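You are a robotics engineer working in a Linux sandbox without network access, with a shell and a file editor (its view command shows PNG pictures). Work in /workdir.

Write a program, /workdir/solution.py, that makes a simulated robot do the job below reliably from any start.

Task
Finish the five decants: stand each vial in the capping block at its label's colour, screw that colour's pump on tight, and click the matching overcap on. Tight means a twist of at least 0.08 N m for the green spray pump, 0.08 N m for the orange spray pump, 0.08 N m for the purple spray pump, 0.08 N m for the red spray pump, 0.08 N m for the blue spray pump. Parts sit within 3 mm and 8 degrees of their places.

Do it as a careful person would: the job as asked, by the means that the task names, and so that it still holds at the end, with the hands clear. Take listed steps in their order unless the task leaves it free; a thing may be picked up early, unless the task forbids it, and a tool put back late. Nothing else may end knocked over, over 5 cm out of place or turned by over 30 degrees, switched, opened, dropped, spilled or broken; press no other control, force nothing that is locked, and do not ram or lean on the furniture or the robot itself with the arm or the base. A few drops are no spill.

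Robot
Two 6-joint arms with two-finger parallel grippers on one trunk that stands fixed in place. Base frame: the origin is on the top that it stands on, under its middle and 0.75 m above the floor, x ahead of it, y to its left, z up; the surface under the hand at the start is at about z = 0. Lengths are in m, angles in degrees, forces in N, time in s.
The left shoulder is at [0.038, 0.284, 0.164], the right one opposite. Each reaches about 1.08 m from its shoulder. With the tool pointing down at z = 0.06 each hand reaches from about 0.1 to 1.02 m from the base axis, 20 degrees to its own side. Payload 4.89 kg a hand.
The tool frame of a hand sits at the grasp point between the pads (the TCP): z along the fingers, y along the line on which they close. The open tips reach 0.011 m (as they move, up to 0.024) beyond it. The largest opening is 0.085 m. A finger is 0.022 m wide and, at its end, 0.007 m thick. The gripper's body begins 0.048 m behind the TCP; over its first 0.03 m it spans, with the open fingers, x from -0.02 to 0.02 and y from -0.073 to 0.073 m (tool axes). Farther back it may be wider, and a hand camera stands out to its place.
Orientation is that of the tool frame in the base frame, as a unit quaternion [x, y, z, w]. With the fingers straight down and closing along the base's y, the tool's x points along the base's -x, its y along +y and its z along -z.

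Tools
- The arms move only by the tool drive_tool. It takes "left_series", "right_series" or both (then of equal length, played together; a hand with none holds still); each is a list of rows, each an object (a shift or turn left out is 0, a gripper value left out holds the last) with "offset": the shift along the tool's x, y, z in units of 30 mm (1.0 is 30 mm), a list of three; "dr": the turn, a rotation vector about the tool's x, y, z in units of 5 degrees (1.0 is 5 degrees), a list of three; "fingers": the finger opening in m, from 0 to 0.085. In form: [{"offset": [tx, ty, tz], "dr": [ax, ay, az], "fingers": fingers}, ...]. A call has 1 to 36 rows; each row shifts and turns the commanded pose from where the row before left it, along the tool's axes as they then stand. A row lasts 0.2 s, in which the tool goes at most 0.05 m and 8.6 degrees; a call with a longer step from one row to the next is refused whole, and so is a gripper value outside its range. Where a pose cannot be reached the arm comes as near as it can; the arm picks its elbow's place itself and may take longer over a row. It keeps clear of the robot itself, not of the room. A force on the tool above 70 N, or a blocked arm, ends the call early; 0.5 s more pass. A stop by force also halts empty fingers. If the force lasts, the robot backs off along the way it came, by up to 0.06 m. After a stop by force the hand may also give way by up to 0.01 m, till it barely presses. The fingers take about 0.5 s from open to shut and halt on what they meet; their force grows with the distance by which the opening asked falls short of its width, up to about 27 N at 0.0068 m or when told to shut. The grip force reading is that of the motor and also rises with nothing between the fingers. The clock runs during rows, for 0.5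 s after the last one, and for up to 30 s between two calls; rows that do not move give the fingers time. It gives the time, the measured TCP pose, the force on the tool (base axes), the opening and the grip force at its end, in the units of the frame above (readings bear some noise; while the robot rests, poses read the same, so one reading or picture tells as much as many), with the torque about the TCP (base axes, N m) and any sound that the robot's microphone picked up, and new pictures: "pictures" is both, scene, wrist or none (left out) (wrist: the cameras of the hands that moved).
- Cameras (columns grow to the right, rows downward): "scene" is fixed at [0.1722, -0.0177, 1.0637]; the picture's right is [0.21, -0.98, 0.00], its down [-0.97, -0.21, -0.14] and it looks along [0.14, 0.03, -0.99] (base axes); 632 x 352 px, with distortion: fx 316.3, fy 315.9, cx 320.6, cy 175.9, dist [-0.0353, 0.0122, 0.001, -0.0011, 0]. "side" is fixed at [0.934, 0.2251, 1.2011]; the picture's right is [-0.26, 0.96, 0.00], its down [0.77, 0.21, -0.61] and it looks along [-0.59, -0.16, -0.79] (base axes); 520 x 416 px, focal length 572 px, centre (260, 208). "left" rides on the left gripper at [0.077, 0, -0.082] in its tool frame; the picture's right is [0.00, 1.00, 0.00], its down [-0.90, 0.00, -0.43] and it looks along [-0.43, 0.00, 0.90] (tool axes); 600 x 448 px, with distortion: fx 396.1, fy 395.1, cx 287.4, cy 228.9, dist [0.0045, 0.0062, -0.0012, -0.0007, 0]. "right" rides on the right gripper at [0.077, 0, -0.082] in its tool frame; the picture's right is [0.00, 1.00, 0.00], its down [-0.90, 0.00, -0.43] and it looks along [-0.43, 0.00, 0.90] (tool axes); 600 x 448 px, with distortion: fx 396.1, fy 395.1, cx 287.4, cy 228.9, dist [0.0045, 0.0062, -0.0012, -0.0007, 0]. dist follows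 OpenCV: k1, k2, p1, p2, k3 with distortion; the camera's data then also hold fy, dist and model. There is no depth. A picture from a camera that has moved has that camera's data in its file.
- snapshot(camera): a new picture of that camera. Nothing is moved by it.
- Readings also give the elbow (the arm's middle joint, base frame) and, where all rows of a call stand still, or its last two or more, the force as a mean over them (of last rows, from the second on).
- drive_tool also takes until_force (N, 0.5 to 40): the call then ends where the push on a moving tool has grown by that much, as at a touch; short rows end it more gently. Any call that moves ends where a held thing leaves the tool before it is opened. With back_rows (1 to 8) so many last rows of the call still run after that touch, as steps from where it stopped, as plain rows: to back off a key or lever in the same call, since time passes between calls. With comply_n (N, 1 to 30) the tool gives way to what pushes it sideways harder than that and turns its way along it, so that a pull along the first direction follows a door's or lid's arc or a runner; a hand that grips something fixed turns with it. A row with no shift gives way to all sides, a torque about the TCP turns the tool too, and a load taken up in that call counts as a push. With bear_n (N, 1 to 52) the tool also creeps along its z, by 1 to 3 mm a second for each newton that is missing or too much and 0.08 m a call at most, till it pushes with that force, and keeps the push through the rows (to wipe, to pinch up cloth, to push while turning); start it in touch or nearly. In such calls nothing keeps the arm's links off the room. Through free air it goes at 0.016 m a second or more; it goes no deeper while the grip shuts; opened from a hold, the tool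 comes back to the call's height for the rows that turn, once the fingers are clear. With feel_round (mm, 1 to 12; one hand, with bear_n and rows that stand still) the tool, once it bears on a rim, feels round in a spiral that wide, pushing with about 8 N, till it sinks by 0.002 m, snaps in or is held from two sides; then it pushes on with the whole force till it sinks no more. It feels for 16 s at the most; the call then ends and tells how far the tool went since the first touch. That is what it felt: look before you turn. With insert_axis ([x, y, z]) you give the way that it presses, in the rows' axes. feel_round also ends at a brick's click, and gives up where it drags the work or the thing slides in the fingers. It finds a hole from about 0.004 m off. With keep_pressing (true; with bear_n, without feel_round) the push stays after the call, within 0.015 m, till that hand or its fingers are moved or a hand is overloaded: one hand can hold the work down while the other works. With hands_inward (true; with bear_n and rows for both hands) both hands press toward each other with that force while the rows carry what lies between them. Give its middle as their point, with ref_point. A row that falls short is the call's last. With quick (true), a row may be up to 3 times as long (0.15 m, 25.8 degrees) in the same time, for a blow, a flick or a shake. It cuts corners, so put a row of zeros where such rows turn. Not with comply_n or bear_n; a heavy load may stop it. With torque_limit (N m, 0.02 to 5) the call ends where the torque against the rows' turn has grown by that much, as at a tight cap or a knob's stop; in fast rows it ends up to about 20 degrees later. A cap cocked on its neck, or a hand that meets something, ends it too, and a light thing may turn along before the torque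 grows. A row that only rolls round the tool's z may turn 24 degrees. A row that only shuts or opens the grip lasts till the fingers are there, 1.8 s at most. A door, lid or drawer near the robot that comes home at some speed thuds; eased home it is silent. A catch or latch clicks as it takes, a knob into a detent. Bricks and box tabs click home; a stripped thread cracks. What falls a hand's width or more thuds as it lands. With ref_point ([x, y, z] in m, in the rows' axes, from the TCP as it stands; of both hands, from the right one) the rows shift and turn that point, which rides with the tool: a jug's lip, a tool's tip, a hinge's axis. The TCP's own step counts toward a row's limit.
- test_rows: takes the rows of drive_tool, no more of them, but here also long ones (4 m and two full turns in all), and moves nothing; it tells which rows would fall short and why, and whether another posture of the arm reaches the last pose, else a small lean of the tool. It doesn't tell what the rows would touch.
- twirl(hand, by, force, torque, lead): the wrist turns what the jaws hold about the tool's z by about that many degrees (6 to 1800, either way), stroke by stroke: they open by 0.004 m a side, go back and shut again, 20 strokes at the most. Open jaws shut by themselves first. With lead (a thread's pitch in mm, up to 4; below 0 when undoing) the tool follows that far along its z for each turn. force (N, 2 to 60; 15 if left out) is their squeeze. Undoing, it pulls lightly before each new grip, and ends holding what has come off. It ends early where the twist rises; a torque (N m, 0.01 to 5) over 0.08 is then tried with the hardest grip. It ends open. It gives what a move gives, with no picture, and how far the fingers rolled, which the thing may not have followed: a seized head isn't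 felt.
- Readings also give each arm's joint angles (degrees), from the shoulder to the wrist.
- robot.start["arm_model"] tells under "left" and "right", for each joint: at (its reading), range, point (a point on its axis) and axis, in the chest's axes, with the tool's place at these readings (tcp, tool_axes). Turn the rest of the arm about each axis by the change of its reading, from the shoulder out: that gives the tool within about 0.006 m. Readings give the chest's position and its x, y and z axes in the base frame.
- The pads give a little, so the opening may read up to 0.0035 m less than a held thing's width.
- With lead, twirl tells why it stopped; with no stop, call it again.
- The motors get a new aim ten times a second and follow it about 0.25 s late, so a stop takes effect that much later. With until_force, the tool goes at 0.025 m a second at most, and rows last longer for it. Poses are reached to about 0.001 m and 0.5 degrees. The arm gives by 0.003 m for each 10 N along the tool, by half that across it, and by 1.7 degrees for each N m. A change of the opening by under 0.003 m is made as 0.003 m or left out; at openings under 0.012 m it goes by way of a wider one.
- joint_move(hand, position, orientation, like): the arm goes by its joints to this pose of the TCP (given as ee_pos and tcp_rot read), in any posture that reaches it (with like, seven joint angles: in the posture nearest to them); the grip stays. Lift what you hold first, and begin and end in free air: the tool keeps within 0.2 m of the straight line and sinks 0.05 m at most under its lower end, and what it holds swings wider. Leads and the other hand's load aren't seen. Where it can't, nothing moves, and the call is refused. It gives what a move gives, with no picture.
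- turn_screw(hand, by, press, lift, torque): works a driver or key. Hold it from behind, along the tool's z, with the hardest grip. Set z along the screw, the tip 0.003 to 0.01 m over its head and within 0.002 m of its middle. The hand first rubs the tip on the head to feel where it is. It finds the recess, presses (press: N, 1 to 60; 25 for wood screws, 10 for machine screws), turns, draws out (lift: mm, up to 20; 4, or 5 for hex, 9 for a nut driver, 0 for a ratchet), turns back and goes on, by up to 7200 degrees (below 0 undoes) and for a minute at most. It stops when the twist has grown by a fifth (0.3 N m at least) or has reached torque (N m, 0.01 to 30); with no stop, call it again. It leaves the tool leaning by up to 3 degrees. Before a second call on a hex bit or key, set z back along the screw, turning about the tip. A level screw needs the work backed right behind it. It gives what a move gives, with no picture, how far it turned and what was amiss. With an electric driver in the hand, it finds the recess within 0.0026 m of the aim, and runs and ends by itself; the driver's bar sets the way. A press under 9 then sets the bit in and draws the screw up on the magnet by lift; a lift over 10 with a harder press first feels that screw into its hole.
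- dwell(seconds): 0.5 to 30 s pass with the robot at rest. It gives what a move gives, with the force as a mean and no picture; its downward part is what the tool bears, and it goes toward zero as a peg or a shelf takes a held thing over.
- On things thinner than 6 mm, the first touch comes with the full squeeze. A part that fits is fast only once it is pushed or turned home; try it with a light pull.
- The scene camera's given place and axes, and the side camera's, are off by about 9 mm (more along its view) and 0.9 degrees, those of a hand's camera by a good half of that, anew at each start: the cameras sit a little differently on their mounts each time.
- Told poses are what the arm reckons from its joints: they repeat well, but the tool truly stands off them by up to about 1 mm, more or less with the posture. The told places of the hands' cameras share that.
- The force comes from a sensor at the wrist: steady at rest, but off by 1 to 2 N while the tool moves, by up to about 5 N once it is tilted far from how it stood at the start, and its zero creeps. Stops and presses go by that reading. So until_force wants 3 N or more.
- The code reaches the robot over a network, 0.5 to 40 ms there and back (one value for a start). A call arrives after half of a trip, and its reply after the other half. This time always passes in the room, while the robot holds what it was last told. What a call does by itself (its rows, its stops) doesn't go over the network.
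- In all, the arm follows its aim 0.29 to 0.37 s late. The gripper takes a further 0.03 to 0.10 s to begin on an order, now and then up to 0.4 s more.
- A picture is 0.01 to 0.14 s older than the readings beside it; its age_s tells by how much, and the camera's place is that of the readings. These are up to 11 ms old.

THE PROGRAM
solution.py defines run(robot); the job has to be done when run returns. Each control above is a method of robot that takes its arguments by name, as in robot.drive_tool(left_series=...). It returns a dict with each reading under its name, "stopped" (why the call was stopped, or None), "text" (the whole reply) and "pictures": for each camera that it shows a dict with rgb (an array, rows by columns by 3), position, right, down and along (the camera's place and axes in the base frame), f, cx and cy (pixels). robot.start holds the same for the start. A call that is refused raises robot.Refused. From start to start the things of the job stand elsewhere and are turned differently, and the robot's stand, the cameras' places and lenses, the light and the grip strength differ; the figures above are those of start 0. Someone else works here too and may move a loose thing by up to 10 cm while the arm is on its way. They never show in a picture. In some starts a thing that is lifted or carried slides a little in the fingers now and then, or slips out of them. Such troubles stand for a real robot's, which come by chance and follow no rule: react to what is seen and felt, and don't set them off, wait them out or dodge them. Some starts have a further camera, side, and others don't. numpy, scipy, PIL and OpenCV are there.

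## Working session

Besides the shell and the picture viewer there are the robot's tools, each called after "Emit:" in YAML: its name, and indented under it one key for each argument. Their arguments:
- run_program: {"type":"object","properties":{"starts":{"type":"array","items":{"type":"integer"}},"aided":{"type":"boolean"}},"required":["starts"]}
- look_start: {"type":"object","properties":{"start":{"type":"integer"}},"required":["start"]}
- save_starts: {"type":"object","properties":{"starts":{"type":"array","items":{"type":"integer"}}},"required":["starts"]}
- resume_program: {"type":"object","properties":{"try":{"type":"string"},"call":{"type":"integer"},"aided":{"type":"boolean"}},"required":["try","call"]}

Start 0 reads:
clock: 0.0
left_ee_pos: [0.52, 0.2104, 0.3484]
left_tcp_rot: [0.0, 1.0, 0.0, 0.0]
left_ft_force: [0.0, 0.0, 0.0]
left_wrist_torque: [0.0, 0.0, 0.0]
left_grip_width: 0.0853
left_gripper_force: 0.1
left_joint angles: [9.1, -0.6, 0.0, 90.4, 89.8, 90.0, 9.1]
left_elbow: [0.054, 0.414, 0.589]
right_ee_pos: [0.5145, -0.2236, 0.2873]
right_tcp_rot: [0.0, 1.0, 0.0, 0.0]
right_ft_force: [0.0, 0.0, 0.0]
right_wrist_torque: [0.0, 0.0, 0.0]
right_grip_width: 0.0853
right_gripper_force: 0.0
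right_joint angles: [7.6, -1.4, 0.0, 100.2, 98.7, 90.0, 7.6]
right_elbow: [0.0479, -0.4138, 0.5891]
chest position: [0.0001, -0.0, 0.164]
chest axes: [[1.0, 0.0, 0.0], [0.0, 1.0, 0.0], [0.0, 0.0, 1.0]]
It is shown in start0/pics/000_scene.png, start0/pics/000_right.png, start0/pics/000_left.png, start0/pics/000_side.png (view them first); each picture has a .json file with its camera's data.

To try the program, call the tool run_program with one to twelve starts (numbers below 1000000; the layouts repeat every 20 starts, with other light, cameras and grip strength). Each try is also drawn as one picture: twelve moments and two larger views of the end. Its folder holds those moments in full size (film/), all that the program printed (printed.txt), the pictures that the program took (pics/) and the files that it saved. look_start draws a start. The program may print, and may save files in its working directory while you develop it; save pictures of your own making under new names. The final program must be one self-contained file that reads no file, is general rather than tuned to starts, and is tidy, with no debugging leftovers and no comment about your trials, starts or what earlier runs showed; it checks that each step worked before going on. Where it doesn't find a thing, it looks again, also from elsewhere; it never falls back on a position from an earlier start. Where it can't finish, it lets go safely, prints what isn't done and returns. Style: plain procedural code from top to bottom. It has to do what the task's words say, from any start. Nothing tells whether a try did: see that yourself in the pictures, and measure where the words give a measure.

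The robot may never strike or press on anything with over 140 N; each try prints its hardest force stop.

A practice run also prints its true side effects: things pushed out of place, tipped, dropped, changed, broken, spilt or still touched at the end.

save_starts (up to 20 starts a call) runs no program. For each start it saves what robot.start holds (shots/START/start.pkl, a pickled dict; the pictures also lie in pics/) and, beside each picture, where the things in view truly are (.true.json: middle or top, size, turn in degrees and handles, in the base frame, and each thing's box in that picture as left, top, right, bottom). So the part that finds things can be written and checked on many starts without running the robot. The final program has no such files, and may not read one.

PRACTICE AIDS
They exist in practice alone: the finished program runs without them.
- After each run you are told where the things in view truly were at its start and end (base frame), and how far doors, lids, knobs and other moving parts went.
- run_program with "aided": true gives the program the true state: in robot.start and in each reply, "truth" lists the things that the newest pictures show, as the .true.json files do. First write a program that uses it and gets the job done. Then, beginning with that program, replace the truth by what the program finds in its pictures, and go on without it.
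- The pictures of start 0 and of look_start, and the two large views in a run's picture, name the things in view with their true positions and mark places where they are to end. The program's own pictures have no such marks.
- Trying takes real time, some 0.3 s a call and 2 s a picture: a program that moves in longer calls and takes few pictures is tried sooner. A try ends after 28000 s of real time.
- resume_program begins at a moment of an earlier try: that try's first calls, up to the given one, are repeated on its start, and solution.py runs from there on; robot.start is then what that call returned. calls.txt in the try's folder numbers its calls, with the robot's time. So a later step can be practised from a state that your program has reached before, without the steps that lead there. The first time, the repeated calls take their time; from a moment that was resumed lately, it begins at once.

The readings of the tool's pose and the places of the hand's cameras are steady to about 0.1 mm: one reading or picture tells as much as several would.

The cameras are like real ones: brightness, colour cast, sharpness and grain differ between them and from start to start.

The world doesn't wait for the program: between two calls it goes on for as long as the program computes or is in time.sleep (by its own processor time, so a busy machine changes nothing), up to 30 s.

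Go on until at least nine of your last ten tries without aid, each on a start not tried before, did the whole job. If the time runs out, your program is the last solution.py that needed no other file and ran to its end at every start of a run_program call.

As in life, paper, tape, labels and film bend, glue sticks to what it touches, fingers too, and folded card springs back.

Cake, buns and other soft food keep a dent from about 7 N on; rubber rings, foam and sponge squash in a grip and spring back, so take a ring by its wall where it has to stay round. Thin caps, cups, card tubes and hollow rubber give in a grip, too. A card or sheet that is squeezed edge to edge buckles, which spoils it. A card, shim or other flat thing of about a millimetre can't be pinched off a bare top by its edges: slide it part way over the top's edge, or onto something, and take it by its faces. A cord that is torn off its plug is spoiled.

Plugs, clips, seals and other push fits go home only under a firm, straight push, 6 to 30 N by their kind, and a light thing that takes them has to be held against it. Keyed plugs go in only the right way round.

```bash
cd /workdir; ls -laR . | head -50; for f in start0/pics/*.json; do echo $f; cat $f; echo; done; nproc; free -g; python3 -c "import cv2, numpy, scipy, sys; print(cv2.__version__, numpy.__version__, scipy.__version__, sys.version)"
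```

```text
.:
total 16
drwxr-xr-x  4 agent agent 4096 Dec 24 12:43 .
drwxr-xr-x 22 root  root  4096 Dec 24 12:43 ..
drwxr-xr-x  2 agent agent 4096 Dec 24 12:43 pics
drwxr-xr-x  3 agent agent 4096 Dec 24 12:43 start0

./pics:
total 8
drwxr-xr-x 2 agent agent 4096 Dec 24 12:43 .
drwxr-xr-x 4 agent agent 4096 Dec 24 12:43 ..

./start0:
total 12
drwxr-xr-x 3 agent agent 4096 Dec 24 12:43 .
drwxr-xr-x 4 agent agent 4096 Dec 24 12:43 ..
drwxr-xr-x 2 agent agent 4096 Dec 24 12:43 pics

./start0/pics:
total 1416
drwxr-xr-x 2 agent agent   4096 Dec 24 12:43 .
drwxr-xr-x 3 agent agent   4096 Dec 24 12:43 ..
-rw-r--r-- 1 agent agent    276 Jan  1  1970 000_left.json
-rw-r--r-- 1 agent agent 299389 Jan  1  1970 000_left.png
-rw-r--r-- 1 agent agent    275 Jan  1  1970 000_right.json
-rw-r--r-- 1 agent agent 408057 Jan  1  1970 000_right.png
-rw-r--r-- 1 agent agent    277 Jan  1  1970 000_scene.json
-rw-r--r-- 1 agent agent 341433 Jan  1  1970 000_scene.png
-rw-r--r-- 1 agent agent    196 Jan  1  1970 000_side.json
-rw-r--r-- 1 agent agent 365163 Jan  1  1970 000_side.png
start0/pics/000_left.json
{"position": [0.4432, 0.2106, 0.4307], "right": [-0.0005, 1.0, -0.0011], "down": [0.9033, 0.0009, 0.4291], "along": [0.4291, -0.0008, -0.9033], "f": 396.1, "cx": 287.4, "cy": 228.9, "fy": 395.1, "dist": [0.0045, 0.0062, -0.0012, -0.0007, 0], "model": "radial", "age_s": 0.032}
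start0/pics/000_right.json
{"position": [0.4381, -0.2224, 0.3682], "right": [-0.0011, 1.0, -0.0004], "down": [0.9034, 0.001, 0.4288], "along": [0.4288, 0.0001, -0.9034], "f": 396.1, "cx": 287.4, "cy": 228.9, "fy": 395.1, "dist": [0.0045, 0.0062, -0.0012, -0.0007, 0], "model": "radial", "age_s": 0.043}
start0/pics/000_scene.json
{"position": [0.1722, -0.0177, 1.0637], "right": [0.2126, -0.9771, 0.0], "down": [-0.9672, -0.2105, -0.1421], "along": [0.1388, 0.0302, -0.9899], "f": 316.3, "cx": 320.6, "cy": 175.9, "fy": 315.9, "dist": [-0.0353, 0.0122, 0.001, -0.0011, 0], "model": "radial", "age_s": 0.068}
start0/pics/000_side.json
{"position": [0.934, 0.2251, 1.2011], "right": [-0.2648, 0.9643, 0.0], "down": [0.766, 0.2103, -0.6074], "along": [-0.5858, -0.1608, -0.7944], "f": 571.5, "cx": 260.0, "cy": 208.0, "age_s": 0.106}
2
               total        used        free      shared  buff/cache   available
Mem:               3           0           3           0           0           3
Swap:              0           0           0
4.12.0 2.3.5 1.16.1 3.13.15 (main, Aug  5 2026, 12:25:43) [GCC 15.3.0]
```

View /workdir/start0/pics/000_scene.png

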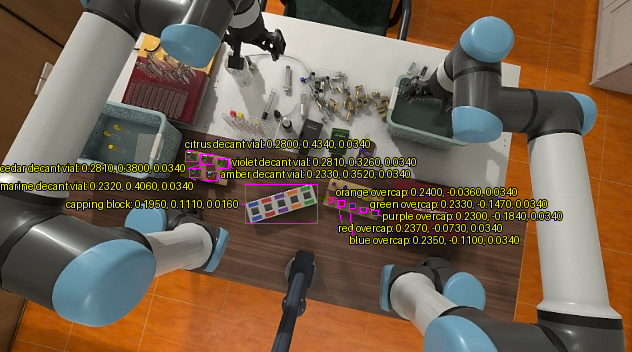

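View /workdir/start0/pics/000_right.png

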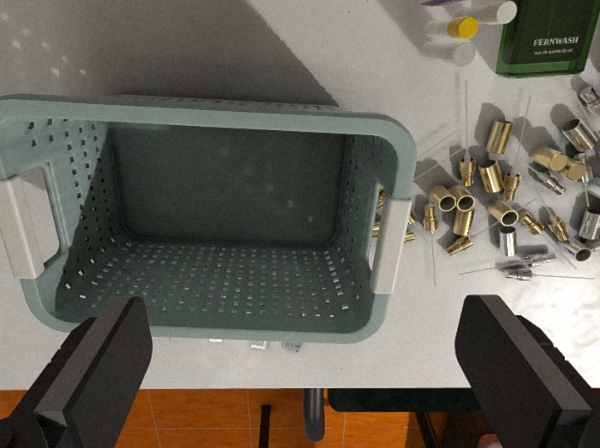

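View /workdir/start0/pics/000_left.png

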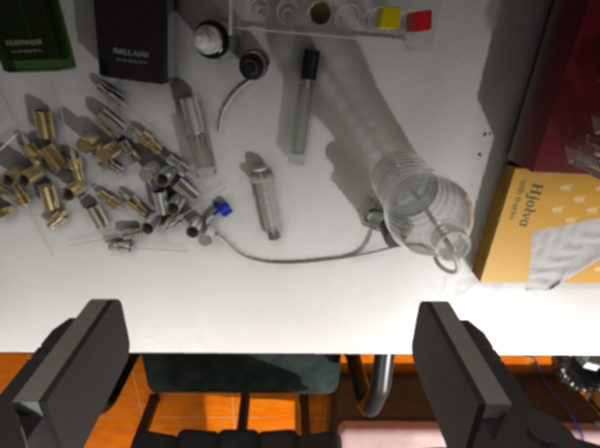

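View /workdir/start0/pics/000_side.png

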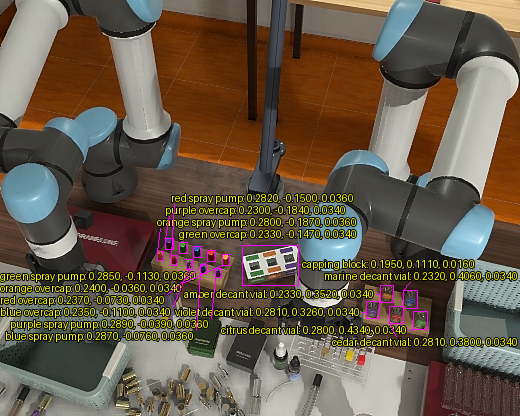

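Emit:
save_starts:
  starts: [0,1,2,3,4,5,6,7,8,9,10,11,12,13,14,15,16,17,18,19]

```text
shots/0: start.pkl, pics/000_scene.true.json, pics/000_right.true.json, pics/000_left.true.json, pics/000_side.true.json
shots/1: start.pkl, pics/000_scene.true.json, pics/000_right.true.json, pics/000_left.true.json, pics/000_side.true.json
shots/2: start.pkl, pics/000_scene.true.json, pics/000_right.true.json, pics/000_left.true.json, pics/000_side.true.json
shots/3: start.pkl, pics/000_scene.true.json, pics/000_right.true.json, pics/000_left.true.json, pics/000_side.true.json
shots/4: start.pkl, pics/000_scene.true.json, pics/000_right.true.json, pics/000_left.true.json, pics/000_side.true.json
shots/5: start.pkl, pics/000_scene.true.json, pics/000_right.true.json, pics/000_left.true.json, pics/000_side.true.json
shots/6: start.pkl, pics/000_scene.true.json, pics/000_right.true.json, pics/000_left.true.json, pics/000_side.true.json
shots/7: start.pkl, pics/000_scene.true.json, pics/000_right.true.json, pics/000_left.true.json, pics/000_side.true.json
shots/8: start.pkl, pics/000_scene.true.json, pics/000_right.true.json, pics/000_left.true.json, pics/000_side.true.json
shots/9: start.pkl, pics/000_scene.true.json, pics/000_right.true.json, pics/000_left.true.json, pics/000_side.true.json
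shots/10: start.pkl, pics/000_scene.true.json, pics/000_right.true.json, pics/000_left.true.json, pics/000_side.true.json
shots/11: start.pkl, pics/000_scene.true.json, pics/000_right.true.json, pics/000_left.true.json, pics/000_side.true.json
shots/12: start.pkl, pics/000_scene.true.json, pics/000_right.true.json, pics/000_left.true.json, pics/000_side.true.json
shots/13: start.pkl, pics/000_scene.true.json, pics/000_right.true.json, pics/000_left.true.json, pics/000_side.true.json
shots/14: start.pkl, pics/000_scene.true.json, pics/000_right.true.json, pics/000_left.true.json, pics/000_side.true.json
shots/15: start.pkl, pics/000_scene.true.json, pics/000_right.true.json, pics/000_left.true.json, pics/000_side.true.json
shots/16: start.pkl, pics/000_scene.true.json, pics/000_right.true.json, pics/000_left.true.json, pics/000_side.true.json
shots/17: start.pkl, pics/000_scene.true.json, pics/000_right.true.json, pics/000_left.true.json, pics/000_side.true.json
shots/18: start.pkl, pics/000_scene.true.json, pics/000_right.true.json, pics/000_left.true.json, pics/000_side.true.json
shots/19: start.pkl, pics/000_scene.true.json, pics/000_right.true.json, pics/000_left.true.json, pics/000_side.true.json
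```

```bash
cd /workdir; ls shots/0 shots/0/pics; cat shots/0/pics/000_side.true.json; echo; cat shots/0/pics/000_scene.true.json | head -c 3000; python3 -c "
import pickle
d=pickle.load(open('shots/0/start.pkl','rb'))
for k,v in d.items():
    if k=='pictures':
        for c,p in v.items(): print(c,{a:(b if a!='rgb' else b.shape) for a,b in p.items()})
    else: print(k,repr(v))
"
```

```text
shots/0:
pics
start.pkl

shots/0/pics:
000_left.json
000_left.png
000_left.true.json
000_right.json
000_right.png
000_right.true.json
000_scene.json
000_scene.png
000_scene.true.json
000_side.json
000_side.png
000_side.true.json
{"time_s": 0.0, "things": [{"name": "capping block", "centre": [0.195, 0.111, 0.016], "size": [0.22, 0.064, 0.032], "yaw": 119.0, "tilt": 0, "foot_top_z": [0.0, 0.032], "box": [242, 245, 298, 285]}, {"name": "citrus decant vial", "centre": [0.28, 0.434, 0.034], "size": [0.021, 0.021, 0.055], "yaw": -89.0, "tilt": 0, "foot_top_z": [0.006, 0.061], "box": [413, 311, 427, 329]}, {"name": "amber decant vial", "centre": [0.233, 0.352, 0.034], "size": [0.021, 0.021, 0.055], "yaw": -89.0, "tilt": 0, "foot_top_z": [0.006, 0.061], "box": [380, 285, 393, 302]}, {"name": "violet decant vial", "centre": [0.281, 0.326, 0.034], "size": [0.021, 0.021, 0.055], "yaw": -89.0, "tilt": 0, "foot_top_z": [0.006, 0.061], "box": [366, 301, 379, 318]}, {"name": "cedar decant vial", "centre": [0.281, 0.38, 0.034], "size": [0.021, 0.021, 0.055], "yaw": -89.0, "tilt": 0, "foot_top_z": [0.006, 0.061], "box": [389, 306, 403, 323]}, {"name": "marine decant vial", "centre": [0.232, 0.406, 0.034], "size": [0.021, 0.021, 0.055], "yaw": -89.0, "tilt": 0, "foot_top_z": [0.006, 0.061], "box": [403, 290, 417, 308]}, {"name": "green spray pump", "centre": [0.285, -0.113, 0.036], "size": [0.013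, 0.013, 0.056], "yaw": -94.0, "tilt": 0, "foot_top_z": [0.008, 0.065], "box": [186, 259, 192, 269]}, {"name": "green overcap", "centre": [0.233, -0.147, 0.034], "size": [0.016, 0.016, 0.027], "yaw": -94.0, "tilt": 0, "foot_top_z": [0.02, 0.047], "box": [179, 242, 187, 253]}, {"name": "orange spray pump", "centre": [0.28, -0.187, 0.036], "size": [0.013, 0.013, 0.056], "yaw": -94.0, "tilt": 0, "foot_top_z": [0.008, 0.065], "box": [157, 251, 163, 260]}, {"name": "orange overcap", "centre": [0.24, -0.036, 0.034], "size": [0.016, 0.016, 0.027], "yaw": -94.0, "tilt": 0, "foot_top_z": [0.02, 0.047], "box": [222, 254, 229, 265]}, {"name": "purple spray pump", "centre": [0.289, -0.039, 0.036], "size": [0.013, 0.013, 0.056], "yaw": -94.0, "tilt": 0, "foot_top_z": [0.008, 0.065], "box": [215, 268, 221, 277]}, {"name": "purple overcap", "centre": [0.23, -0.184, 0.034], "size": [0.016, 0.016, 0.027], "yaw": -94.0, "tilt": 0, "foot_top_z": [0.02, 0.047], "box": [165, 238, 173, 249]}, {"name": "red spray pump", "centre": [0.282, -0.15, 0.036], "size": [0.013, 0.013, 0.056], "yaw": -94.0, "tilt": 0, "foot_top_z": [0.008, 0.065], "box": [171, 255, 177, 265]}, {"name": "red overcap", "centre": [0.237, -0.073, 0.034], "size": [0.016, 0.016, 0.027], "yaw": -94.0, "tilt": 0, "foot_top_z": [0.02, 0.047], "box": [207, 250, 215, 261]}, {"name": "blue spray pump", "centre": [0.287, -0.076, 0.036], "size": [0.013, 0.013, 0.056], "yaw": -94.0, "tilt": 0, "foot_top_z": [0.008, 0.065], "box": [200, 264, 206, 273]}, {"name": "blue overcap", "centre": [0.235, -0.11, 0.034], "size": [0.016, 0.016, 0.027], "yaw": -94.0, "tilt": 0, "foot_top_z": [0.02, 0.047], "box": [193, 246, 201, 257]}]}
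{"time_s": 0.0, "things": [{"name": "capping block", "centre": [0.195, 0.111, 0.016], "size": [0.22, 0.064, 0.032], "yaw": 119.0, "tilt": 0, "foot_top_z": [0.0, 0.032], "box": [245, 184, 317, 223]}, {"name": "citrus decant vial", "centre": [0.28, 0.434, 0.034], "size": [0.021, 0.021, 0.055], "yaw": -89.0, "tilt": 0, "foot_top_z": [0.006, 0.061], "box": [185, 151, 197, 161]}, {"name": "amber decant vial", "centre": [0.233, 0.352, 0.034], "size": [0.021, 0.021, 0.055], "yaw": -89.0, "tilt": 0, "foot_top_z": [0.006, 0.061], "box": [205, 171, 217, 180]}, {"name": "violet decant vial", "centre": [0.281, 0.326, 0.034], "size": [0.021, 0.021, 0.055], "yaw": -89.0, "tilt": 0, "foot_top_z": [0.006, 0.061], "box": [217, 158, 228, 168]}, {"name": "cedar decant vial", "centre": [0.281, 0.38, 0.034], "size": [0.021, 0.021, 0.055], "yaw": -89.0, "tilt": 0, "foot_top_z": [0.006, 0.061], "box": [200, 154, 213, 164]}, {"name": "marine decant vial", "centre": [0.232, 0.406, 0.034], "size": [0.021, 0.021, 0.055], "yaw": -89.0, "tilt": 0, "foot_top_z": [0.006, 0.061], "box": [189, 168, 201, 177]}, {"name": "green spray pump", "centre": [0.285, -0.113, 0.036], "size": [0.013, 0.013, 0.056], "yaw": -94.0, "tilt": 0, "foot_top_z": [0.008, 0.065]}, {"name": "green overcap", "centre": [0.233, -0.147, 0.034], "size": [0.016, 0.016, 0.027], "yaw": -94.0, "tilt": 0, "foot_top_z": [0.02, 0.047], "box": [360, 207, 366, 212]}, {"name": "orange spray pump", "centre": [0.28, -0.187, 0.036], "size": [0.013, 0.013, 0.056], "yaw": -94.0, "tilt": 0, "foot_top_z": [0.008, 0.065]}, {"name": "orange overcap", "centre": [0.24, -0.036, 0.034], "size": [0.016, 0.016, 0.027], "yaw": -94.0, "tilt": 0, "foot_top_z": [0.02, 0.047], "box": [327, 197, 332, 202]}, {"name": "purple spray pump", "centre": [0.289, -0.039,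 0.036], "size": [0.013, 0.013, 0.056], "yaw": -94.0, "tilt": 0, "foot_top_z": [0.008, 0.065]}, {"name": "purple overcap", "centre": [0.23, -0.184, 0.034], "size": [0.016, 0.016, 0.027], "yaw": -94.0, "tilt": 0, "foot_top_z": [0.02, 0.047], "box": [371, 210, 378, 215]}, {"name": "red spray pump", "centre": [0.282, -0.15, 0.036], "size": [0.013, 0.013, 0.056], "yaw": -94.0, "tilt": 0, "foot_top_z": [0.008, 0.065]}, {"name": "red overcap", "centre": [0.237, -0.073, 0.034], "size": [0.016, 0.016, 0.027], "yaw": -94.0, "tilt": 0, "foot_top_z": [0.02, 0.047], "box": [338, 200, 344, 206]}, {"name": "blue spray pump", "centre": [0.287, -0.076, 0.036], "size": [0.013, 0.013, 0.056], "yaw": -94.0, "tilt": 0, "foot_top_z": [0.008, 0.065]}, {"name": "blue overcap", "centre": [0.235, -0.11, 0.034], "size": [0.016, 0.016, 0.027], "yaw": -94.0, "tilt": 0, "foot_top_z": [0.02, 0.047], "box": [349, 203, 355, 208]}]}stopped None
text 'clock: 0.0\nleft_ee_pos: [0.52, 0.2104, 0.3484]\nleft_tcp_rot: [0.0, 1.0, 0.0, 0.0]\nleft_ft_force: [0.0, 0.0, 0.0]\nleft_wrist_torque: [0.0, 0.0, 0.0]\nleft_grip_width: 0.0853\nleft_gripper_force: 0.1\nleft_joint angles: [9.1, -0.6, 0.0, 90.4, 89.8, 90.0, 9.1]\nleft_elbow: [0.054, 0.414, 0.589]\nright_ee_pos: [0.5145, -0.2236, 0.2873]\nright_tcp_rot: [0.0, 1.0, 0.0, 0.0]\nright_ft_force: [0.0, 0.0, 0.0]\nright_wrist_torque: [0.0, 0.0, 0.0]\nright_grip_width: 0.0853\nright_gripper_force: 0.0\nright_joint angles: [7.6, -1.4, 0.0, 100.2, 98.7, 90.0, 7.6]\nright_elbow: [0.0479, -0.4138, 0.5891]\nchest position: [0.0001, -0.0, 0.164]\nchest axes: [[1.0, 0.0, 0.0], [0.0, 1.0, 0.0], [0.0, 0.0, 1.0]]'
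clock 0.0
left_ee_pos [0.52, 0.2104, 0.3484]
left_tcp_rot [0.0, 1.0, 0.0, 0.0]
left_ft_force [0.0, 0.0, 0.0]
left_wrist_torque [0.0, 0.0, 0.0]
left_grip_width 0.0853
left_gripper_force 0.1
left_joint angles [9.1, -0.6, 0.0, 90.4, 89.8, 90.0, 9.1]
left_elbow [0.054, 0.414, 0.589]
right_ee_pos [0.5145, -0.2236, 0.2873]
right_tcp_rot [0.0, 1.0, 0.0, 0.0]
right_ft_force [0.0, 0.0, 0.0]
right_wrist_torque [0.0, 0.0, 0.0]
right_grip_width 0.0853
right_gripper_force 0.0
right_joint angles [7.6, -1.4, 0.0, 100.2, 98.7, 90.0, 7.6]
right_elbow [0.0479, -0.4138, 0.5891]
chest position [0.0001, -0.0, 0.164]
chest axes [[1.0, 0.0, 0.0], [0.0, 1.0, 0.0], [0.0, 0.0, 1.0]]
scene {'position': array([ 0.1722, -0.0177,  1.0637]), 'right': array([ 0.2126, -0.9771,  0.    ]), 'down': array([-0.9672, -0.2105, -0.1421]), 'along': array([ 0.1388,  0.0302, -0.9899]), 'f': 316.3, 'cx': 320.6, 'cy': 175.9, 'fy': 315.9, 'dist': array([-0.0353,  0.0122,  0.001 , -0.0011,  0.    ]), 'model': 'radial', 'age_s': 0.068, 'rgb': (352, 632, 3)}
right {'position': array([ 0.4381, -0.2224,  0.3682]), 'right': array([-1.1e-03,  1.0e+00, -4.0e-04]), 'down': array([0.9034, 0.001 , 0.4288]), 'along': array([ 4.288e-01,  1.000e-04, -9.034e-01]), 'f': 396.1, 'cx': 287.4, 'cy': 228.9, 'fy': 395.1, 'dist': array([ 0.0045,  0.0062, -0.0012, -0.0007,  0.    ]), 'model': 'radial', 'age_s': 0.043, 'rgb': (448, 600, 3)}
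left {'position': array([0.4432, 0.2106, 0.4307]), 'right': array([-5.0e-04,  1.0e+00, -1.1e-03]), 'down': array([9.033e-01, 9.000e-04, 4.291e-01]), 'along': array([ 4.291e-01, -8.000e-04, -9.033e-01]), 'f': 396.1, 'cx': 287.4, 'cy': 228.9, 'fy': 395.1, 'dist': array([ 0.0045,  0.0062, -0.0012, -0.0007,  0.    ]), 'model': 'radial', 'age_s': 0.032, 'rgb': (448, 600, 3)}
side {'position': array([0.934 , 0.2251, 1.2011]), 'right': array([-0.2648,  0.9643,  0.    ]), 'down': array([ 0.766 ,  0.2103, -0.6074]), 'along': array([-0.5858, -0.1608, -0.7944]), 'f': 571.5, 'cx': 260.0, 'cy': 208.0, 'age_s': 0.106, 'rgb': (416, 520, 3)}
arm_model {'left': {'at': [9.1, -0.6, 0.0, 90.38, 89.75, 89.97, 9.09], 'range': [[-170.0, 170.0], [-95.0, 112.0], [0.0, 0.0], [2.0, 164.0], [-66.0, 273.0], [-170.0, 170.0], [-175.0, 175.0]], 'point': [[0.06, 0.42, 0.0], [0.0382, 0.2837, 0.0], [0.0382, 0.2837, 0.0], [0.0545, 0.4138, 0.425], [0.4415, 0.3518, 0.4266], [0.4214, 0.2264, 0.4266], [0.5201, 0.2105, 0.3265]], 'axis': [[0.0, 0.0, -1.0], [0.1582, 0.9874, 0.0], [0.0, 0.0, 0.0], [0.1582, 0.9874, 0.0], [-0.1582, -0.9874, 0.0], [0.9874, -0.1582, -0.0004], [0.0004, 0.0004, 1.0]], 'slides': [False, False, False, False, False, False, False], 'tcp': [0.5201, 0.2104, 0.1845], 'tool_axes': [[-1.0, 0.0003, 0.0004], [0.0003, 1.0, -0.0004], [-0.0004, -0.0004, -1.0]]}, 'right': {'at': [7.65, -1.45, 0.0, 100.19, 98.71, 89.97, 7.65], 'range': [[-170.0, 170.0], [-95.0, 112.0], [0.0, 0.0], [2.0, 164.0], [-66.0, 273.0], [-170.0, 170.0], [-175.0, 175.0]], 'point': [[0.06, -0.42, 0.0], [0.0416, -0.2832, 0.0], [0.0416, -0.2832, 0.0], [0.0484, -0.4145, 0.4249], [0.4324, -0.3629, 0.3653], [0.4155, -0.2371, 0.3653], [0.5145, -0.2237, 0.2652]], 'axis': [[0.0, 0.0, 1.0], [-0.1331, 0.9911, 0.0], [0.0, 0.0, 0.0], [-0.1331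, 0.9911, 0.0], [0.1331, -0.9911, 0.0], [-0.9911, -0.1331, 0.0006], [-0.0007, 0.0005, -1.0]], 'slides': [False, False, False, False, False, False, False], 'tcp': [0.5145, -0.2236, 0.1232], 'tool_axes': [[-1.0, -0.0001, 0.0007], [-0.0001, 1.0, 0.0005], [-0.0007, 0.0005, -1.0]]}}
```

```bash
cd /workdir; python3 -c "
import json,glob,pickle
for s in range(20):
    th={}
    for c in ['scene','side','left','right']:
        try: d=json.load(open(f'shots/{s}/pics/000_{c}.true.json'))
        except Exception as e: print('no',c); continue
        for t in d['things']: th[t['name']]=t
    st=pickle.load(open(f'shots/{s}/start.pkl','rb'))
    print('== start',s,len(th),list(st['pictures']), st['left_ee_pos'],st['right_ee_pos'],st['chest position'], st['pictures']['scene']['position'], st['pictures']['scene']['rgb'].shape,st['pictures']['scene']['f'],st['pictures']['left']['rgb'].shape,st['pictures']['left']['f'])
    for n,t in th.items():
        if s<3 or 'block' in n or 'citrus' in n or 'green' in n: print('  ',n,t['centre'],t['size'],t['yaw'],t['foot_top_z'], {k:v for k,v in t.items() if k not in ('name','centre','size','yaw','tilt','foot_top_z','box')})
"
mkdir -p v; python3 -c "
from PIL import Image
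for k in range(0,20,4):
    W=Image.new('RGB',(1400,840))
    for i in range(4):
        im=Image.open(f'shots/{k+i}/pics/000_scene.png'); W.paste(im,((i%2)*700,(i//2)*420))
    W.save(f'v/sc{k}.png')
"
```

```text
== start 0 16 ['scene', 'right', 'left', 'side'] [0.52, 0.2104, 0.3484] [0.5145, -0.2236, 0.2873] [0.0001, -0.0, 0.164] [ 0.1722 -0.0177  1.0637] (352, 632, 3) 316.3 (448, 600, 3) 396.1
   capping block [0.195, 0.111, 0.016] [0.22, 0.064, 0.032] 119.0 [0.0, 0.032] {}
   citrus decant vial [0.28, 0.434, 0.034] [0.021, 0.021, 0.055] -89.0 [0.006, 0.061] {}
   amber decant vial [0.233, 0.352, 0.034] [0.021, 0.021, 0.055] -89.0 [0.006, 0.061] {}
   violet decant vial [0.281, 0.326, 0.034] [0.021, 0.021, 0.055] -89.0 [0.006, 0.061] {}
   cedar decant vial [0.281, 0.38, 0.034] [0.021, 0.021, 0.055] -89.0 [0.006, 0.061] {}
   marine decant vial [0.232, 0.406, 0.034] [0.021, 0.021, 0.055] -89.0 [0.006, 0.061] {}
   green spray pump [0.285, -0.113, 0.036] [0.013, 0.013, 0.056] -94.0 [0.008, 0.065] {}
   green overcap [0.233, -0.147, 0.034] [0.016, 0.016, 0.027] -94.0 [0.02, 0.047] {}
   orange spray pump [0.28, -0.187, 0.036] [0.013, 0.013, 0.056] -94.0 [0.008, 0.065] {}
   orange overcap [0.24, -0.036, 0.034] [0.016, 0.016, 0.027] -94.0 [0.02, 0.047] {}
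   purple spray pump [0.289, -0.039, 0.036] [0.013, 0.013, 0.056] -94.0 [0.008, 0.065] {}
   purple overcap [0.23, -0.184, 0.034] [0.016, 0.016, 0.027] -94.0 [0.02, 0.047] {}
   red spray pump [0.282, -0.15, 0.036] [0.013, 0.013, 0.056] -94.0 [0.008, 0.065] {}
   red overcap [0.237, -0.073, 0.034] [0.016, 0.016, 0.027] -94.0 [0.02, 0.047] {}
   blue spray pump [0.287, -0.076, 0.036] [0.013, 0.013, 0.056] -94.0 [0.008, 0.065] {}
   blue overcap [0.235, -0.11, 0.034] [0.016, 0.016, 0.027] -94.0 [0.02, 0.047] {}
== start 1 16 ['scene', 'right', 'left', 'side'] [0.5428, 0.1415, 0.3552] [0.6127, -0.4205, 0.3354] [0.0001, -0.0002, 0.164] [ 0.3506 -0.3148  1.122 ] (352, 632, 3) 452.5 (448, 600, 3) 396.1
   capping block [0.193, 0.03, 0.016] [0.22, 0.064, 0.032] -28.0 [0.0, 0.032] {}
   citrus decant vial [0.316, 0.367, 0.034] [0.021, 0.021, 0.055] -90.0 [0.006, 0.061] {}
   amber decant vial [0.269, 0.286, 0.034] [0.021, 0.021, 0.055] -90.0 [0.006, 0.061] {}
   violet decant vial [0.317, 0.259, 0.034] [0.021, 0.021, 0.055] -90.0 [0.006, 0.061] {}
   cedar decant vial [0.317, 0.313, 0.034] [0.021, 0.021, 0.055] -90.0 [0.006, 0.061] {}
   marine decant vial [0.269, 0.34, 0.034] [0.021, 0.021, 0.055] -90.0 [0.006, 0.061] {}
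   green spray pump [0.256, -0.161, 0.036] [0.013, 0.013, 0.056] -90.0 [0.008, 0.065] {}
   green overcap [0.206, -0.198, 0.034] [0.016, 0.016, 0.027] -90.0 [0.02, 0.047] {}
   orange spray pump [0.256, -0.235, 0.036] [0.013, 0.013, 0.056] -90.0 [0.008, 0.065] {}
   orange overcap [0.206, -0.087, 0.034] [0.016, 0.016, 0.027] -90.0 [0.02, 0.047] {}
   purple spray pump [0.256, -0.087, 0.036] [0.013, 0.013, 0.056] -90.0 [0.008, 0.065] {}
   purple overcap [0.206, -0.235, 0.034] [0.016, 0.016, 0.027] -90.0 [0.02, 0.047] {}
   red spray pump [0.256, -0.198, 0.036] [0.013, 0.013, 0.056] -90.0 [0.008, 0.065] {}
   red overcap [0.206, -0.124, 0.034] [0.016, 0.016, 0.027] -90.0 [0.02, 0.047] {}
   blue spray pump [0.256, -0.124, 0.036] [0.013, 0.013, 0.056] -90.0 [0.008, 0.065] {}
   blue overcap [0.206, -0.161, 0.034] [0.016, 0.016, 0.027] -90.0 [0.02, 0.047] {}
== start 2 16 ['scene', 'right', 'left', 'side'] [0.5852, 0.1744, 0.2965] [0.5044, -0.337, 0.2825] [-0.0001, -0.0, 0.1641] [ 0.5291 -0.2029  0.9923] (352, 632, 3) 399.2 (448, 600, 3) 396.1
   capping block [0.236, 0.089, 0.016] [0.22, 0.064, 0.032] -102.0 [0.0, 0.032] {}
   citrus decant vial [0.252, 0.357, 0.034] [0.021, 0.021, 0.055] -108.0 [0.006, 0.061] {}
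   amber decant vial [0.181, 0.295, 0.034] [0.021, 0.021, 0.055] -108.0 [0.006, 0.061] {}
   violet decant vial [0.218, 0.255, 0.034] [0.021, 0.021, 0.055] -108.0 [0.006, 0.061] {}
   cedar decant vial [0.235, 0.306, 0.034] [0.021, 0.021, 0.055] -108.0 [0.006, 0.061] {}
   marine decant vial [0.198, 0.347, 0.034] [0.021, 0.021, 0.055] -108.0 [0.006, 0.061] {}
   green spray pump [0.305, -0.161, 0.036] [0.013, 0.013, 0.056] -85.0 [0.008, 0.065] {}
   green overcap [0.259, -0.202, 0.034] [0.016, 0.016, 0.027] -85.0 [0.02, 0.047] {}
   orange spray pump [0.311, -0.235, 0.036] [0.013, 0.013, 0.056] -85.0 [0.008, 0.065] {}
   orange overcap [0.25, -0.092, 0.034] [0.016, 0.016, 0.027] -85.0 [0.02, 0.047] {}
   purple spray pump [0.299, -0.088, 0.036] [0.013, 0.013, 0.056] -85.0 [0.008, 0.065] {}
   purple overcap [0.262, -0.239, 0.034] [0.016, 0.016, 0.027] -85.0 [0.02, 0.047] {}
   red spray pump [0.308, -0.198, 0.036] [0.013, 0.013, 0.056] -85.0 [0.008, 0.065] {}
   red overcap [0.253, -0.128, 0.034] [0.016, 0.016, 0.027] -85.0 [0.02, 0.047] {}
   blue spray pump [0.302, -0.124, 0.036] [0.013, 0.013, 0.056] -85.0 [0.008, 0.065] {}
   blue overcap [0.256, -0.165, 0.034] [0.016, 0.016, 0.027] -85.0 [0.02, 0.047] {}
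== start 3 16 ['scene', 'right', 'left', 'side'] [0.5415, 0.1485, 0.2993] [0.5227, -0.2034, 0.3479] [0.0, 0.0001, 0.164] [-2.390e-02 -5.000e-04  9.959e-01] (352, 632, 3) 357.7 (448, 600, 3) 396.1
   capping block [0.232, 0.091, 0.016] [0.22, 0.064, 0.032] -97.0 [0.0, 0.032] {}
   citrus decant vial [0.331, 0.363, 0.034] [0.021, 0.021, 0.055] -94.0 [0.006, 0.061] {}
   green spray pump [0.28, -0.139, 0.036] [0.013, 0.013, 0.056] -74.0 [0.008, 0.065] {}
   green overcap [0.242, -0.189, 0.034] [0.016, 0.016, 0.027] -74.0 [0.02, 0.047] {}
== start 4 16 ['scene', 'right', 'left', 'side'] [0.5444, 0.1366, 0.3496] [0.6135, -0.3706, 0.3056] [-0.0001, 0.0, 0.1639] [ 0.0529 -0.1073  1.1144] (352, 632, 3) 363.1 (448, 600, 3) 396.1
   capping block [0.202, 0.043, 0.016] [0.22, 0.064, 0.032] -148.0 [0.0, 0.032] {}
   citrus decant vial [0.309, 0.393, 0.028] [0.021, 0.021, 0.055] -170.0 [0.0, 0.055] {}
   green spray pump [0.259, -0.159, 0.036] [0.013, 0.013, 0.056] -92.0 [0.008, 0.065] {}
   green overcap [0.208, -0.195, 0.034] [0.016, 0.016, 0.027] -92.0 [0.02, 0.047] {}
== start 5 16 ['scene', 'right', 'left', 'side'] [0.5731, 0.1602, 0.3415] [0.5596, -0.2972, 0.3511] [-0.0, 0.0002, 0.1641] [ 0.3766 -0.0673  1.0967] (352, 632, 3) 452.5 (448, 600, 3) 396.1
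   capping block [0.215, 0.059, 0.016] [0.22, 0.064, 0.032] 157.0 [0.0, 0.032] {}
   citrus decant vial [0.266, 0.37, 0.034] [0.021, 0.021, 0.055] -65.0 [0.006, 0.061] {}
   green spray pump [0.253, -0.146, 0.036] [0.013, 0.013, 0.056] -82.0 [0.008, 0.065] {}
   green overcap [0.209, -0.189, 0.034] [0.016, 0.016, 0.027] -82.0 [0.02, 0.047] {}
== start 6 16 ['scene', 'right', 'left', 'side'] [0.573, 0.23, 0.271] [0.5992, -0.2135, 0.2536] [0.0, -0.0, 0.1641] [0.1385 0.1296 1.0675] (352, 632, 3) 333.1 (448, 600, 3) 396.1
   capping block [0.204, 0.115, 0.016] [0.22, 0.064, 0.032] 66.0 [0.0, 0.032] {}
   citrus decant vial [0.281, 0.393, 0.034] [0.021, 0.021, 0.055] -100.0 [0.006, 0.061] {}
   green spray pump [0.284, -0.11, 0.036] [0.013, 0.013, 0.056] -90.0 [0.008, 0.065] {}
   green overcap [0.235, -0.147, 0.034] [0.016, 0.016, 0.027] -90.0 [0.02, 0.047] {}
== start 7 16 ['scene', 'right', 'left', 'side'] [0.5402, 0.1521, 0.3094] [0.6694, -0.3249, 0.2622] [-0.0001, 0.0, 0.164] [0.037  0.1582 1.0843] (352, 632, 3) 334.2 (448, 600, 3) 396.1
   capping block [0.21, 0.045, 0.016] [0.22, 0.064, 0.032] 22.0 [0.0, 0.032] {}
   citrus decant vial [0.293, 0.371, 0.034] [0.021, 0.021, 0.055] -71.0 [0.006, 0.061] {}
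   green spray pump [0.287, -0.153, 0.036] [0.013, 0.013, 0.056] -101.0 [0.008, 0.065] {}
   green overcap [0.231, -0.18, 0.034] [0.016, 0.016, 0.027] -101.0 [0.02, 0.047] {}
== start 8 16 ['scene', 'right', 'left', 'side'] [0.6056, 0.4304, 0.2896] [0.5576, -0.0593, 0.3229] [-0.0, -0.0001, 0.164] [ 0.2206 -0.1682  1.0165] (352, 632, 3) 391.3 (448, 600, 3) 396.1
   capping block [0.197, 0.156, 0.016] [0.22, 0.064, 0.032] -160.0 [0.0, 0.032] {}
   citrus decant vial [0.28, 0.428, 0.034] [0.021, 0.021, 0.055] -71.0 [0.006, 0.061] {}
   green spray pump [0.26, -0.038, 0.036] [0.013, 0.013, 0.056] -100.0 [0.008, 0.065] {}
   green overcap [0.204, -0.065, 0.034] [0.016, 0.016, 0.027] -100.0 [0.02, 0.047] {}
== start 9 16 ['scene', 'right', 'left', 'side'] [0.5315, 0.1782, 0.3201] [0.5896, -0.2762, 0.2539] [0.0001, 0.0001, 0.1642] [ 0.0947 -0.0171  1.0525] (352, 632, 3) 358.1 (448, 600, 3) 396.1
   capping block [0.249, 0.062, 0.016] [0.22, 0.064, 0.032] 121.0 [0.0, 0.032] {}
   citrus decant vial [0.292, 0.339, 0.034] [0.021, 0.021, 0.055] -83.0 [0.006, 0.061] {}
   green spray pump [0.274, -0.157, 0.036] [0.013, 0.013, 0.056] -87.0 [0.008, 0.065] {}
   green overcap [0.226, -0.197, 0.034] [0.016, 0.016, 0.027] -87.0 [0.02, 0.047] {}
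== start 10 16 ['scene', 'right', 'left', 'side'] [0.5577, 0.065, 0.2762] [0.5979, -0.4891, 0.3409] [-0.0001, -0.0, 0.1639] [0.5141 0.0906 1.1214] (352, 632, 3) 452.5 (448, 600, 3) 396.1
   capping block [0.247, 0.015, 0.016] [0.22, 0.064, 0.032] -127.0 [0.0, 0.032] {}
   citrus decant vial [0.219, 0.313, 0.034] [0.021, 0.021, 0.055] -72.0 [0.006, 0.061] {}
   green spray pump [0.259, -0.214, 0.036] [0.013, 0.013, 0.056] -92.0 [0.008, 0.065] {}
   green overcap [0.207, -0.249, 0.034] [0.016, 0.016, 0.027] -92.0 [0.02, 0.047] {}
== start 11 16 ['scene', 'right', 'left', 'side'] [0.5478, 0.1209, 0.2938] [0.5906, -0.29, 0.2507] [0.0003, -0.0, 0.1639] [ 0.2876 -0.2727  1.0407] (352, 632, 3) 440.5 (448, 600, 3) 396.1
   capping block [0.198, 0.081, 0.016] [0.22, 0.064, 0.032] 108.0 [0.0, 0.032] {}
   citrus decant vial [0.269, 0.368, 0.034] [0.021, 0.021, 0.055] -106.0 [0.006, 0.061] {}
   green spray pump [0.255, -0.147, 0.036] [0.013, 0.013, 0.056] -81.0 [0.008, 0.065] {}
   green overcap [0.211, -0.191, 0.034] [0.016, 0.016, 0.027] -81.0 [0.02, 0.047] {}
== start 12 16 ['scene', 'right', 'left', 'side'] [0.6277, 0.2539, 0.2592] [0.5337, -0.2692, 0.2982] [-0.0001, 0.0, 0.1641] [ 0.0471 -0.1465  1.0028] (352, 632, 3) 294.3 (448, 600, 3) 396.1
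   capping block [0.215, 0.101, 0.016] [0.22, 0.064, 0.032] 32.0 [0.0, 0.032] {}
   citrus decant vial [0.243, 0.384, 0.034] [0.021, 0.021, 0.055] -84.0 [0.006, 0.061] {}
   green spray pump [0.258, -0.141, 0.036] [0.013, 0.013, 0.056] -64.0 [0.008, 0.065] {}
   green overcap [0.23, -0.196, 0.034] [0.016, 0.016, 0.027] -64.0 [0.02, 0.047] {}
== start 13 16 ['scene', 'right', 'left', 'side'] [0.5065, 0.3631, 0.3239] [0.5253, -0.1979, 0.3413] [-0.0001, -0.0001, 0.164] [0.2447 0.3088 1.0521] (352, 632, 3) 349.9 (448, 600, 3) 396.1
   capping block [0.22, 0.138, 0.016] [0.22, 0.064, 0.032] -73.0 [0.0, 0.032] {}
   citrus decant vial [0.316, 0.414, 0.034] [0.021, 0.021, 0.055] -107.0 [0.006, 0.061] {}
   green spray pump [0.253, -0.106, 0.036] [0.013, 0.013, 0.056] -95.0 [0.008, 0.065] {}
   green overcap [0.201, -0.139, 0.034] [0.016, 0.016, 0.027] -95.0 [0.02, 0.047] {}
== start 14 16 ['scene', 'right', 'left', 'side'] [0.4688, 0.3986, 0.2888] [0.5593, -0.0441, 0.3371] [0.0, 0.0, 0.164] [0.2191 0.2426 1.0126] (352, 632, 3) 295.7 (448, 600, 3) 396.1
   capping block [0.185, 0.183, 0.016] [0.22, 0.064, 0.032] -67.0 [0.0, 0.032] {}
   citrus decant vial [0.291, 0.464, 0.034] [0.021, 0.021, 0.055] -97.0 [0.006, 0.061] {}
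   green spray pump [0.294, -0.04, 0.036] [0.013, 0.013, 0.056] -85.0 [0.008, 0.065] {}
   green overcap [0.248, -0.082, 0.034] [0.016, 0.016, 0.027] -85.0 [0.02, 0.047] {}
== start 15 16 ['scene', 'right', 'left', 'side'] [0.5474, 0.1234, 0.3274] [0.651, -0.4111, 0.3169] [0.0001, -0.0, 0.1639] [-0.0159 -0.0412  1.1152] (352, 632, 3) 348.6 (448, 600, 3) 396.1
   capping block [0.207, 0.073, 0.016] [0.22, 0.064, 0.032] -80.0 [0.0, 0.032] {}
   citrus decant vial [0.274, 0.367, 0.034] [0.021, 0.021, 0.055] -102.0 [0.006, 0.061] {}
   green spray pump [0.277, -0.16, 0.036] [0.013, 0.013, 0.056] -91.0 [0.008, 0.065] {}
   green overcap [0.227, -0.197, 0.034] [0.016, 0.016, 0.027] -91.0 [0.02, 0.047] {}
== start 16 16 ['scene', 'right', 'left', 'side'] [0.5494, 0.1175, 0.335] [0.6145, -0.2684, 0.3217] [-0.0002, 0.0001, 0.164] [0.4308 0.1477 1.084 ] (352, 632, 3) 452.5 (448, 600, 3) 396.1
   capping block [0.241, 0.077, 0.016] [0.22, 0.064, 0.032] -125.0 [0.0, 0.032] {}
   citrus decant vial [0.298, 0.37, 0.034] [0.021, 0.021, 0.055] -80.0 [0.006, 0.061] {}
   green spray pump [0.322, -0.163, 0.036] [0.013, 0.013, 0.056] -88.0 [0.008, 0.065] {}
   green overcap [0.274, -0.201, 0.034] [0.016, 0.016, 0.027] -88.0 [0.02, 0.047] {}
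== start 17 16 ['scene', 'right', 'left', 'side'] [0.5289, 0.1874, 0.2628] [0.5907, -0.3624, 0.3187] [0.0001, 0.0003, 0.164] [ 0.0683 -0.002   1.1114] (352, 632, 3) 315.3 (448, 600, 3) 396.1
   capping block [0.208, 0.072, 0.016] [0.22, 0.064, 0.032] -73.0 [0.0, 0.032] {}
   citrus decant vial [0.317, 0.354, 0.034] [0.021, 0.021, 0.055] -93.0 [0.006, 0.061] {}
   green spray pump [0.242, -0.154, 0.036] [0.013, 0.013, 0.056] -90.0 [0.008, 0.065] {}
   green overcap [0.192, -0.191, 0.034] [0.016, 0.016, 0.027] -90.0 [0.02, 0.047] {}
== start 18 16 ['scene', 'right', 'left', 'side'] [0.5579, 0.227, 0.3277] [0.5373, -0.3393, 0.2793] [0.0001, -0.0, 0.164] [ 0.2992 -0.3579  0.9965] (352, 632, 3) 452.5 (448, 600, 3) 396.1
   capping block [0.238, 0.075, 0.016] [0.22, 0.064, 0.032] 9.0 [0.0, 0.032] {}
   citrus decant vial [0.255, 0.313, 0.034] [0.021, 0.021, 0.055] -101.0 [0.006, 0.061] {}
   green spray pump [0.269, -0.138, 0.036] [0.013, 0.013, 0.056] -83.0 [0.008, 0.065] {}
   green overcap [0.224, -0.181, 0.034] [0.016, 0.016, 0.027] -83.0 [0.02, 0.047] {}
== start 19 16 ['scene', 'right', 'left', 'side'] [0.5448, 0.1335, 0.3288] [0.6081, -0.3854, 0.2807] [-0.0, -0.0, 0.1641] [ 0.3691 -0.3771  1.0335] (352, 632, 3) 452.5 (448, 600, 3) 396.1
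   capping block [0.216, 0.038, 0.016] [0.22, 0.064, 0.032] -180.0 [0.0, 0.032] {}
   citrus decant vial [0.277, 0.248, 0.034] [0.021, 0.021, 0.055] -123.0 [0.006, 0.061] {}
   green spray pump [0.313, -0.111, 0.036] [0.013, 0.013, 0.056] -80.0 [0.008, 0.065] {}
   green overcap [0.269, -0.155, 0.034] [0.016, 0.016, 0.027] -80.0 [0.02, 0.047] {}
```

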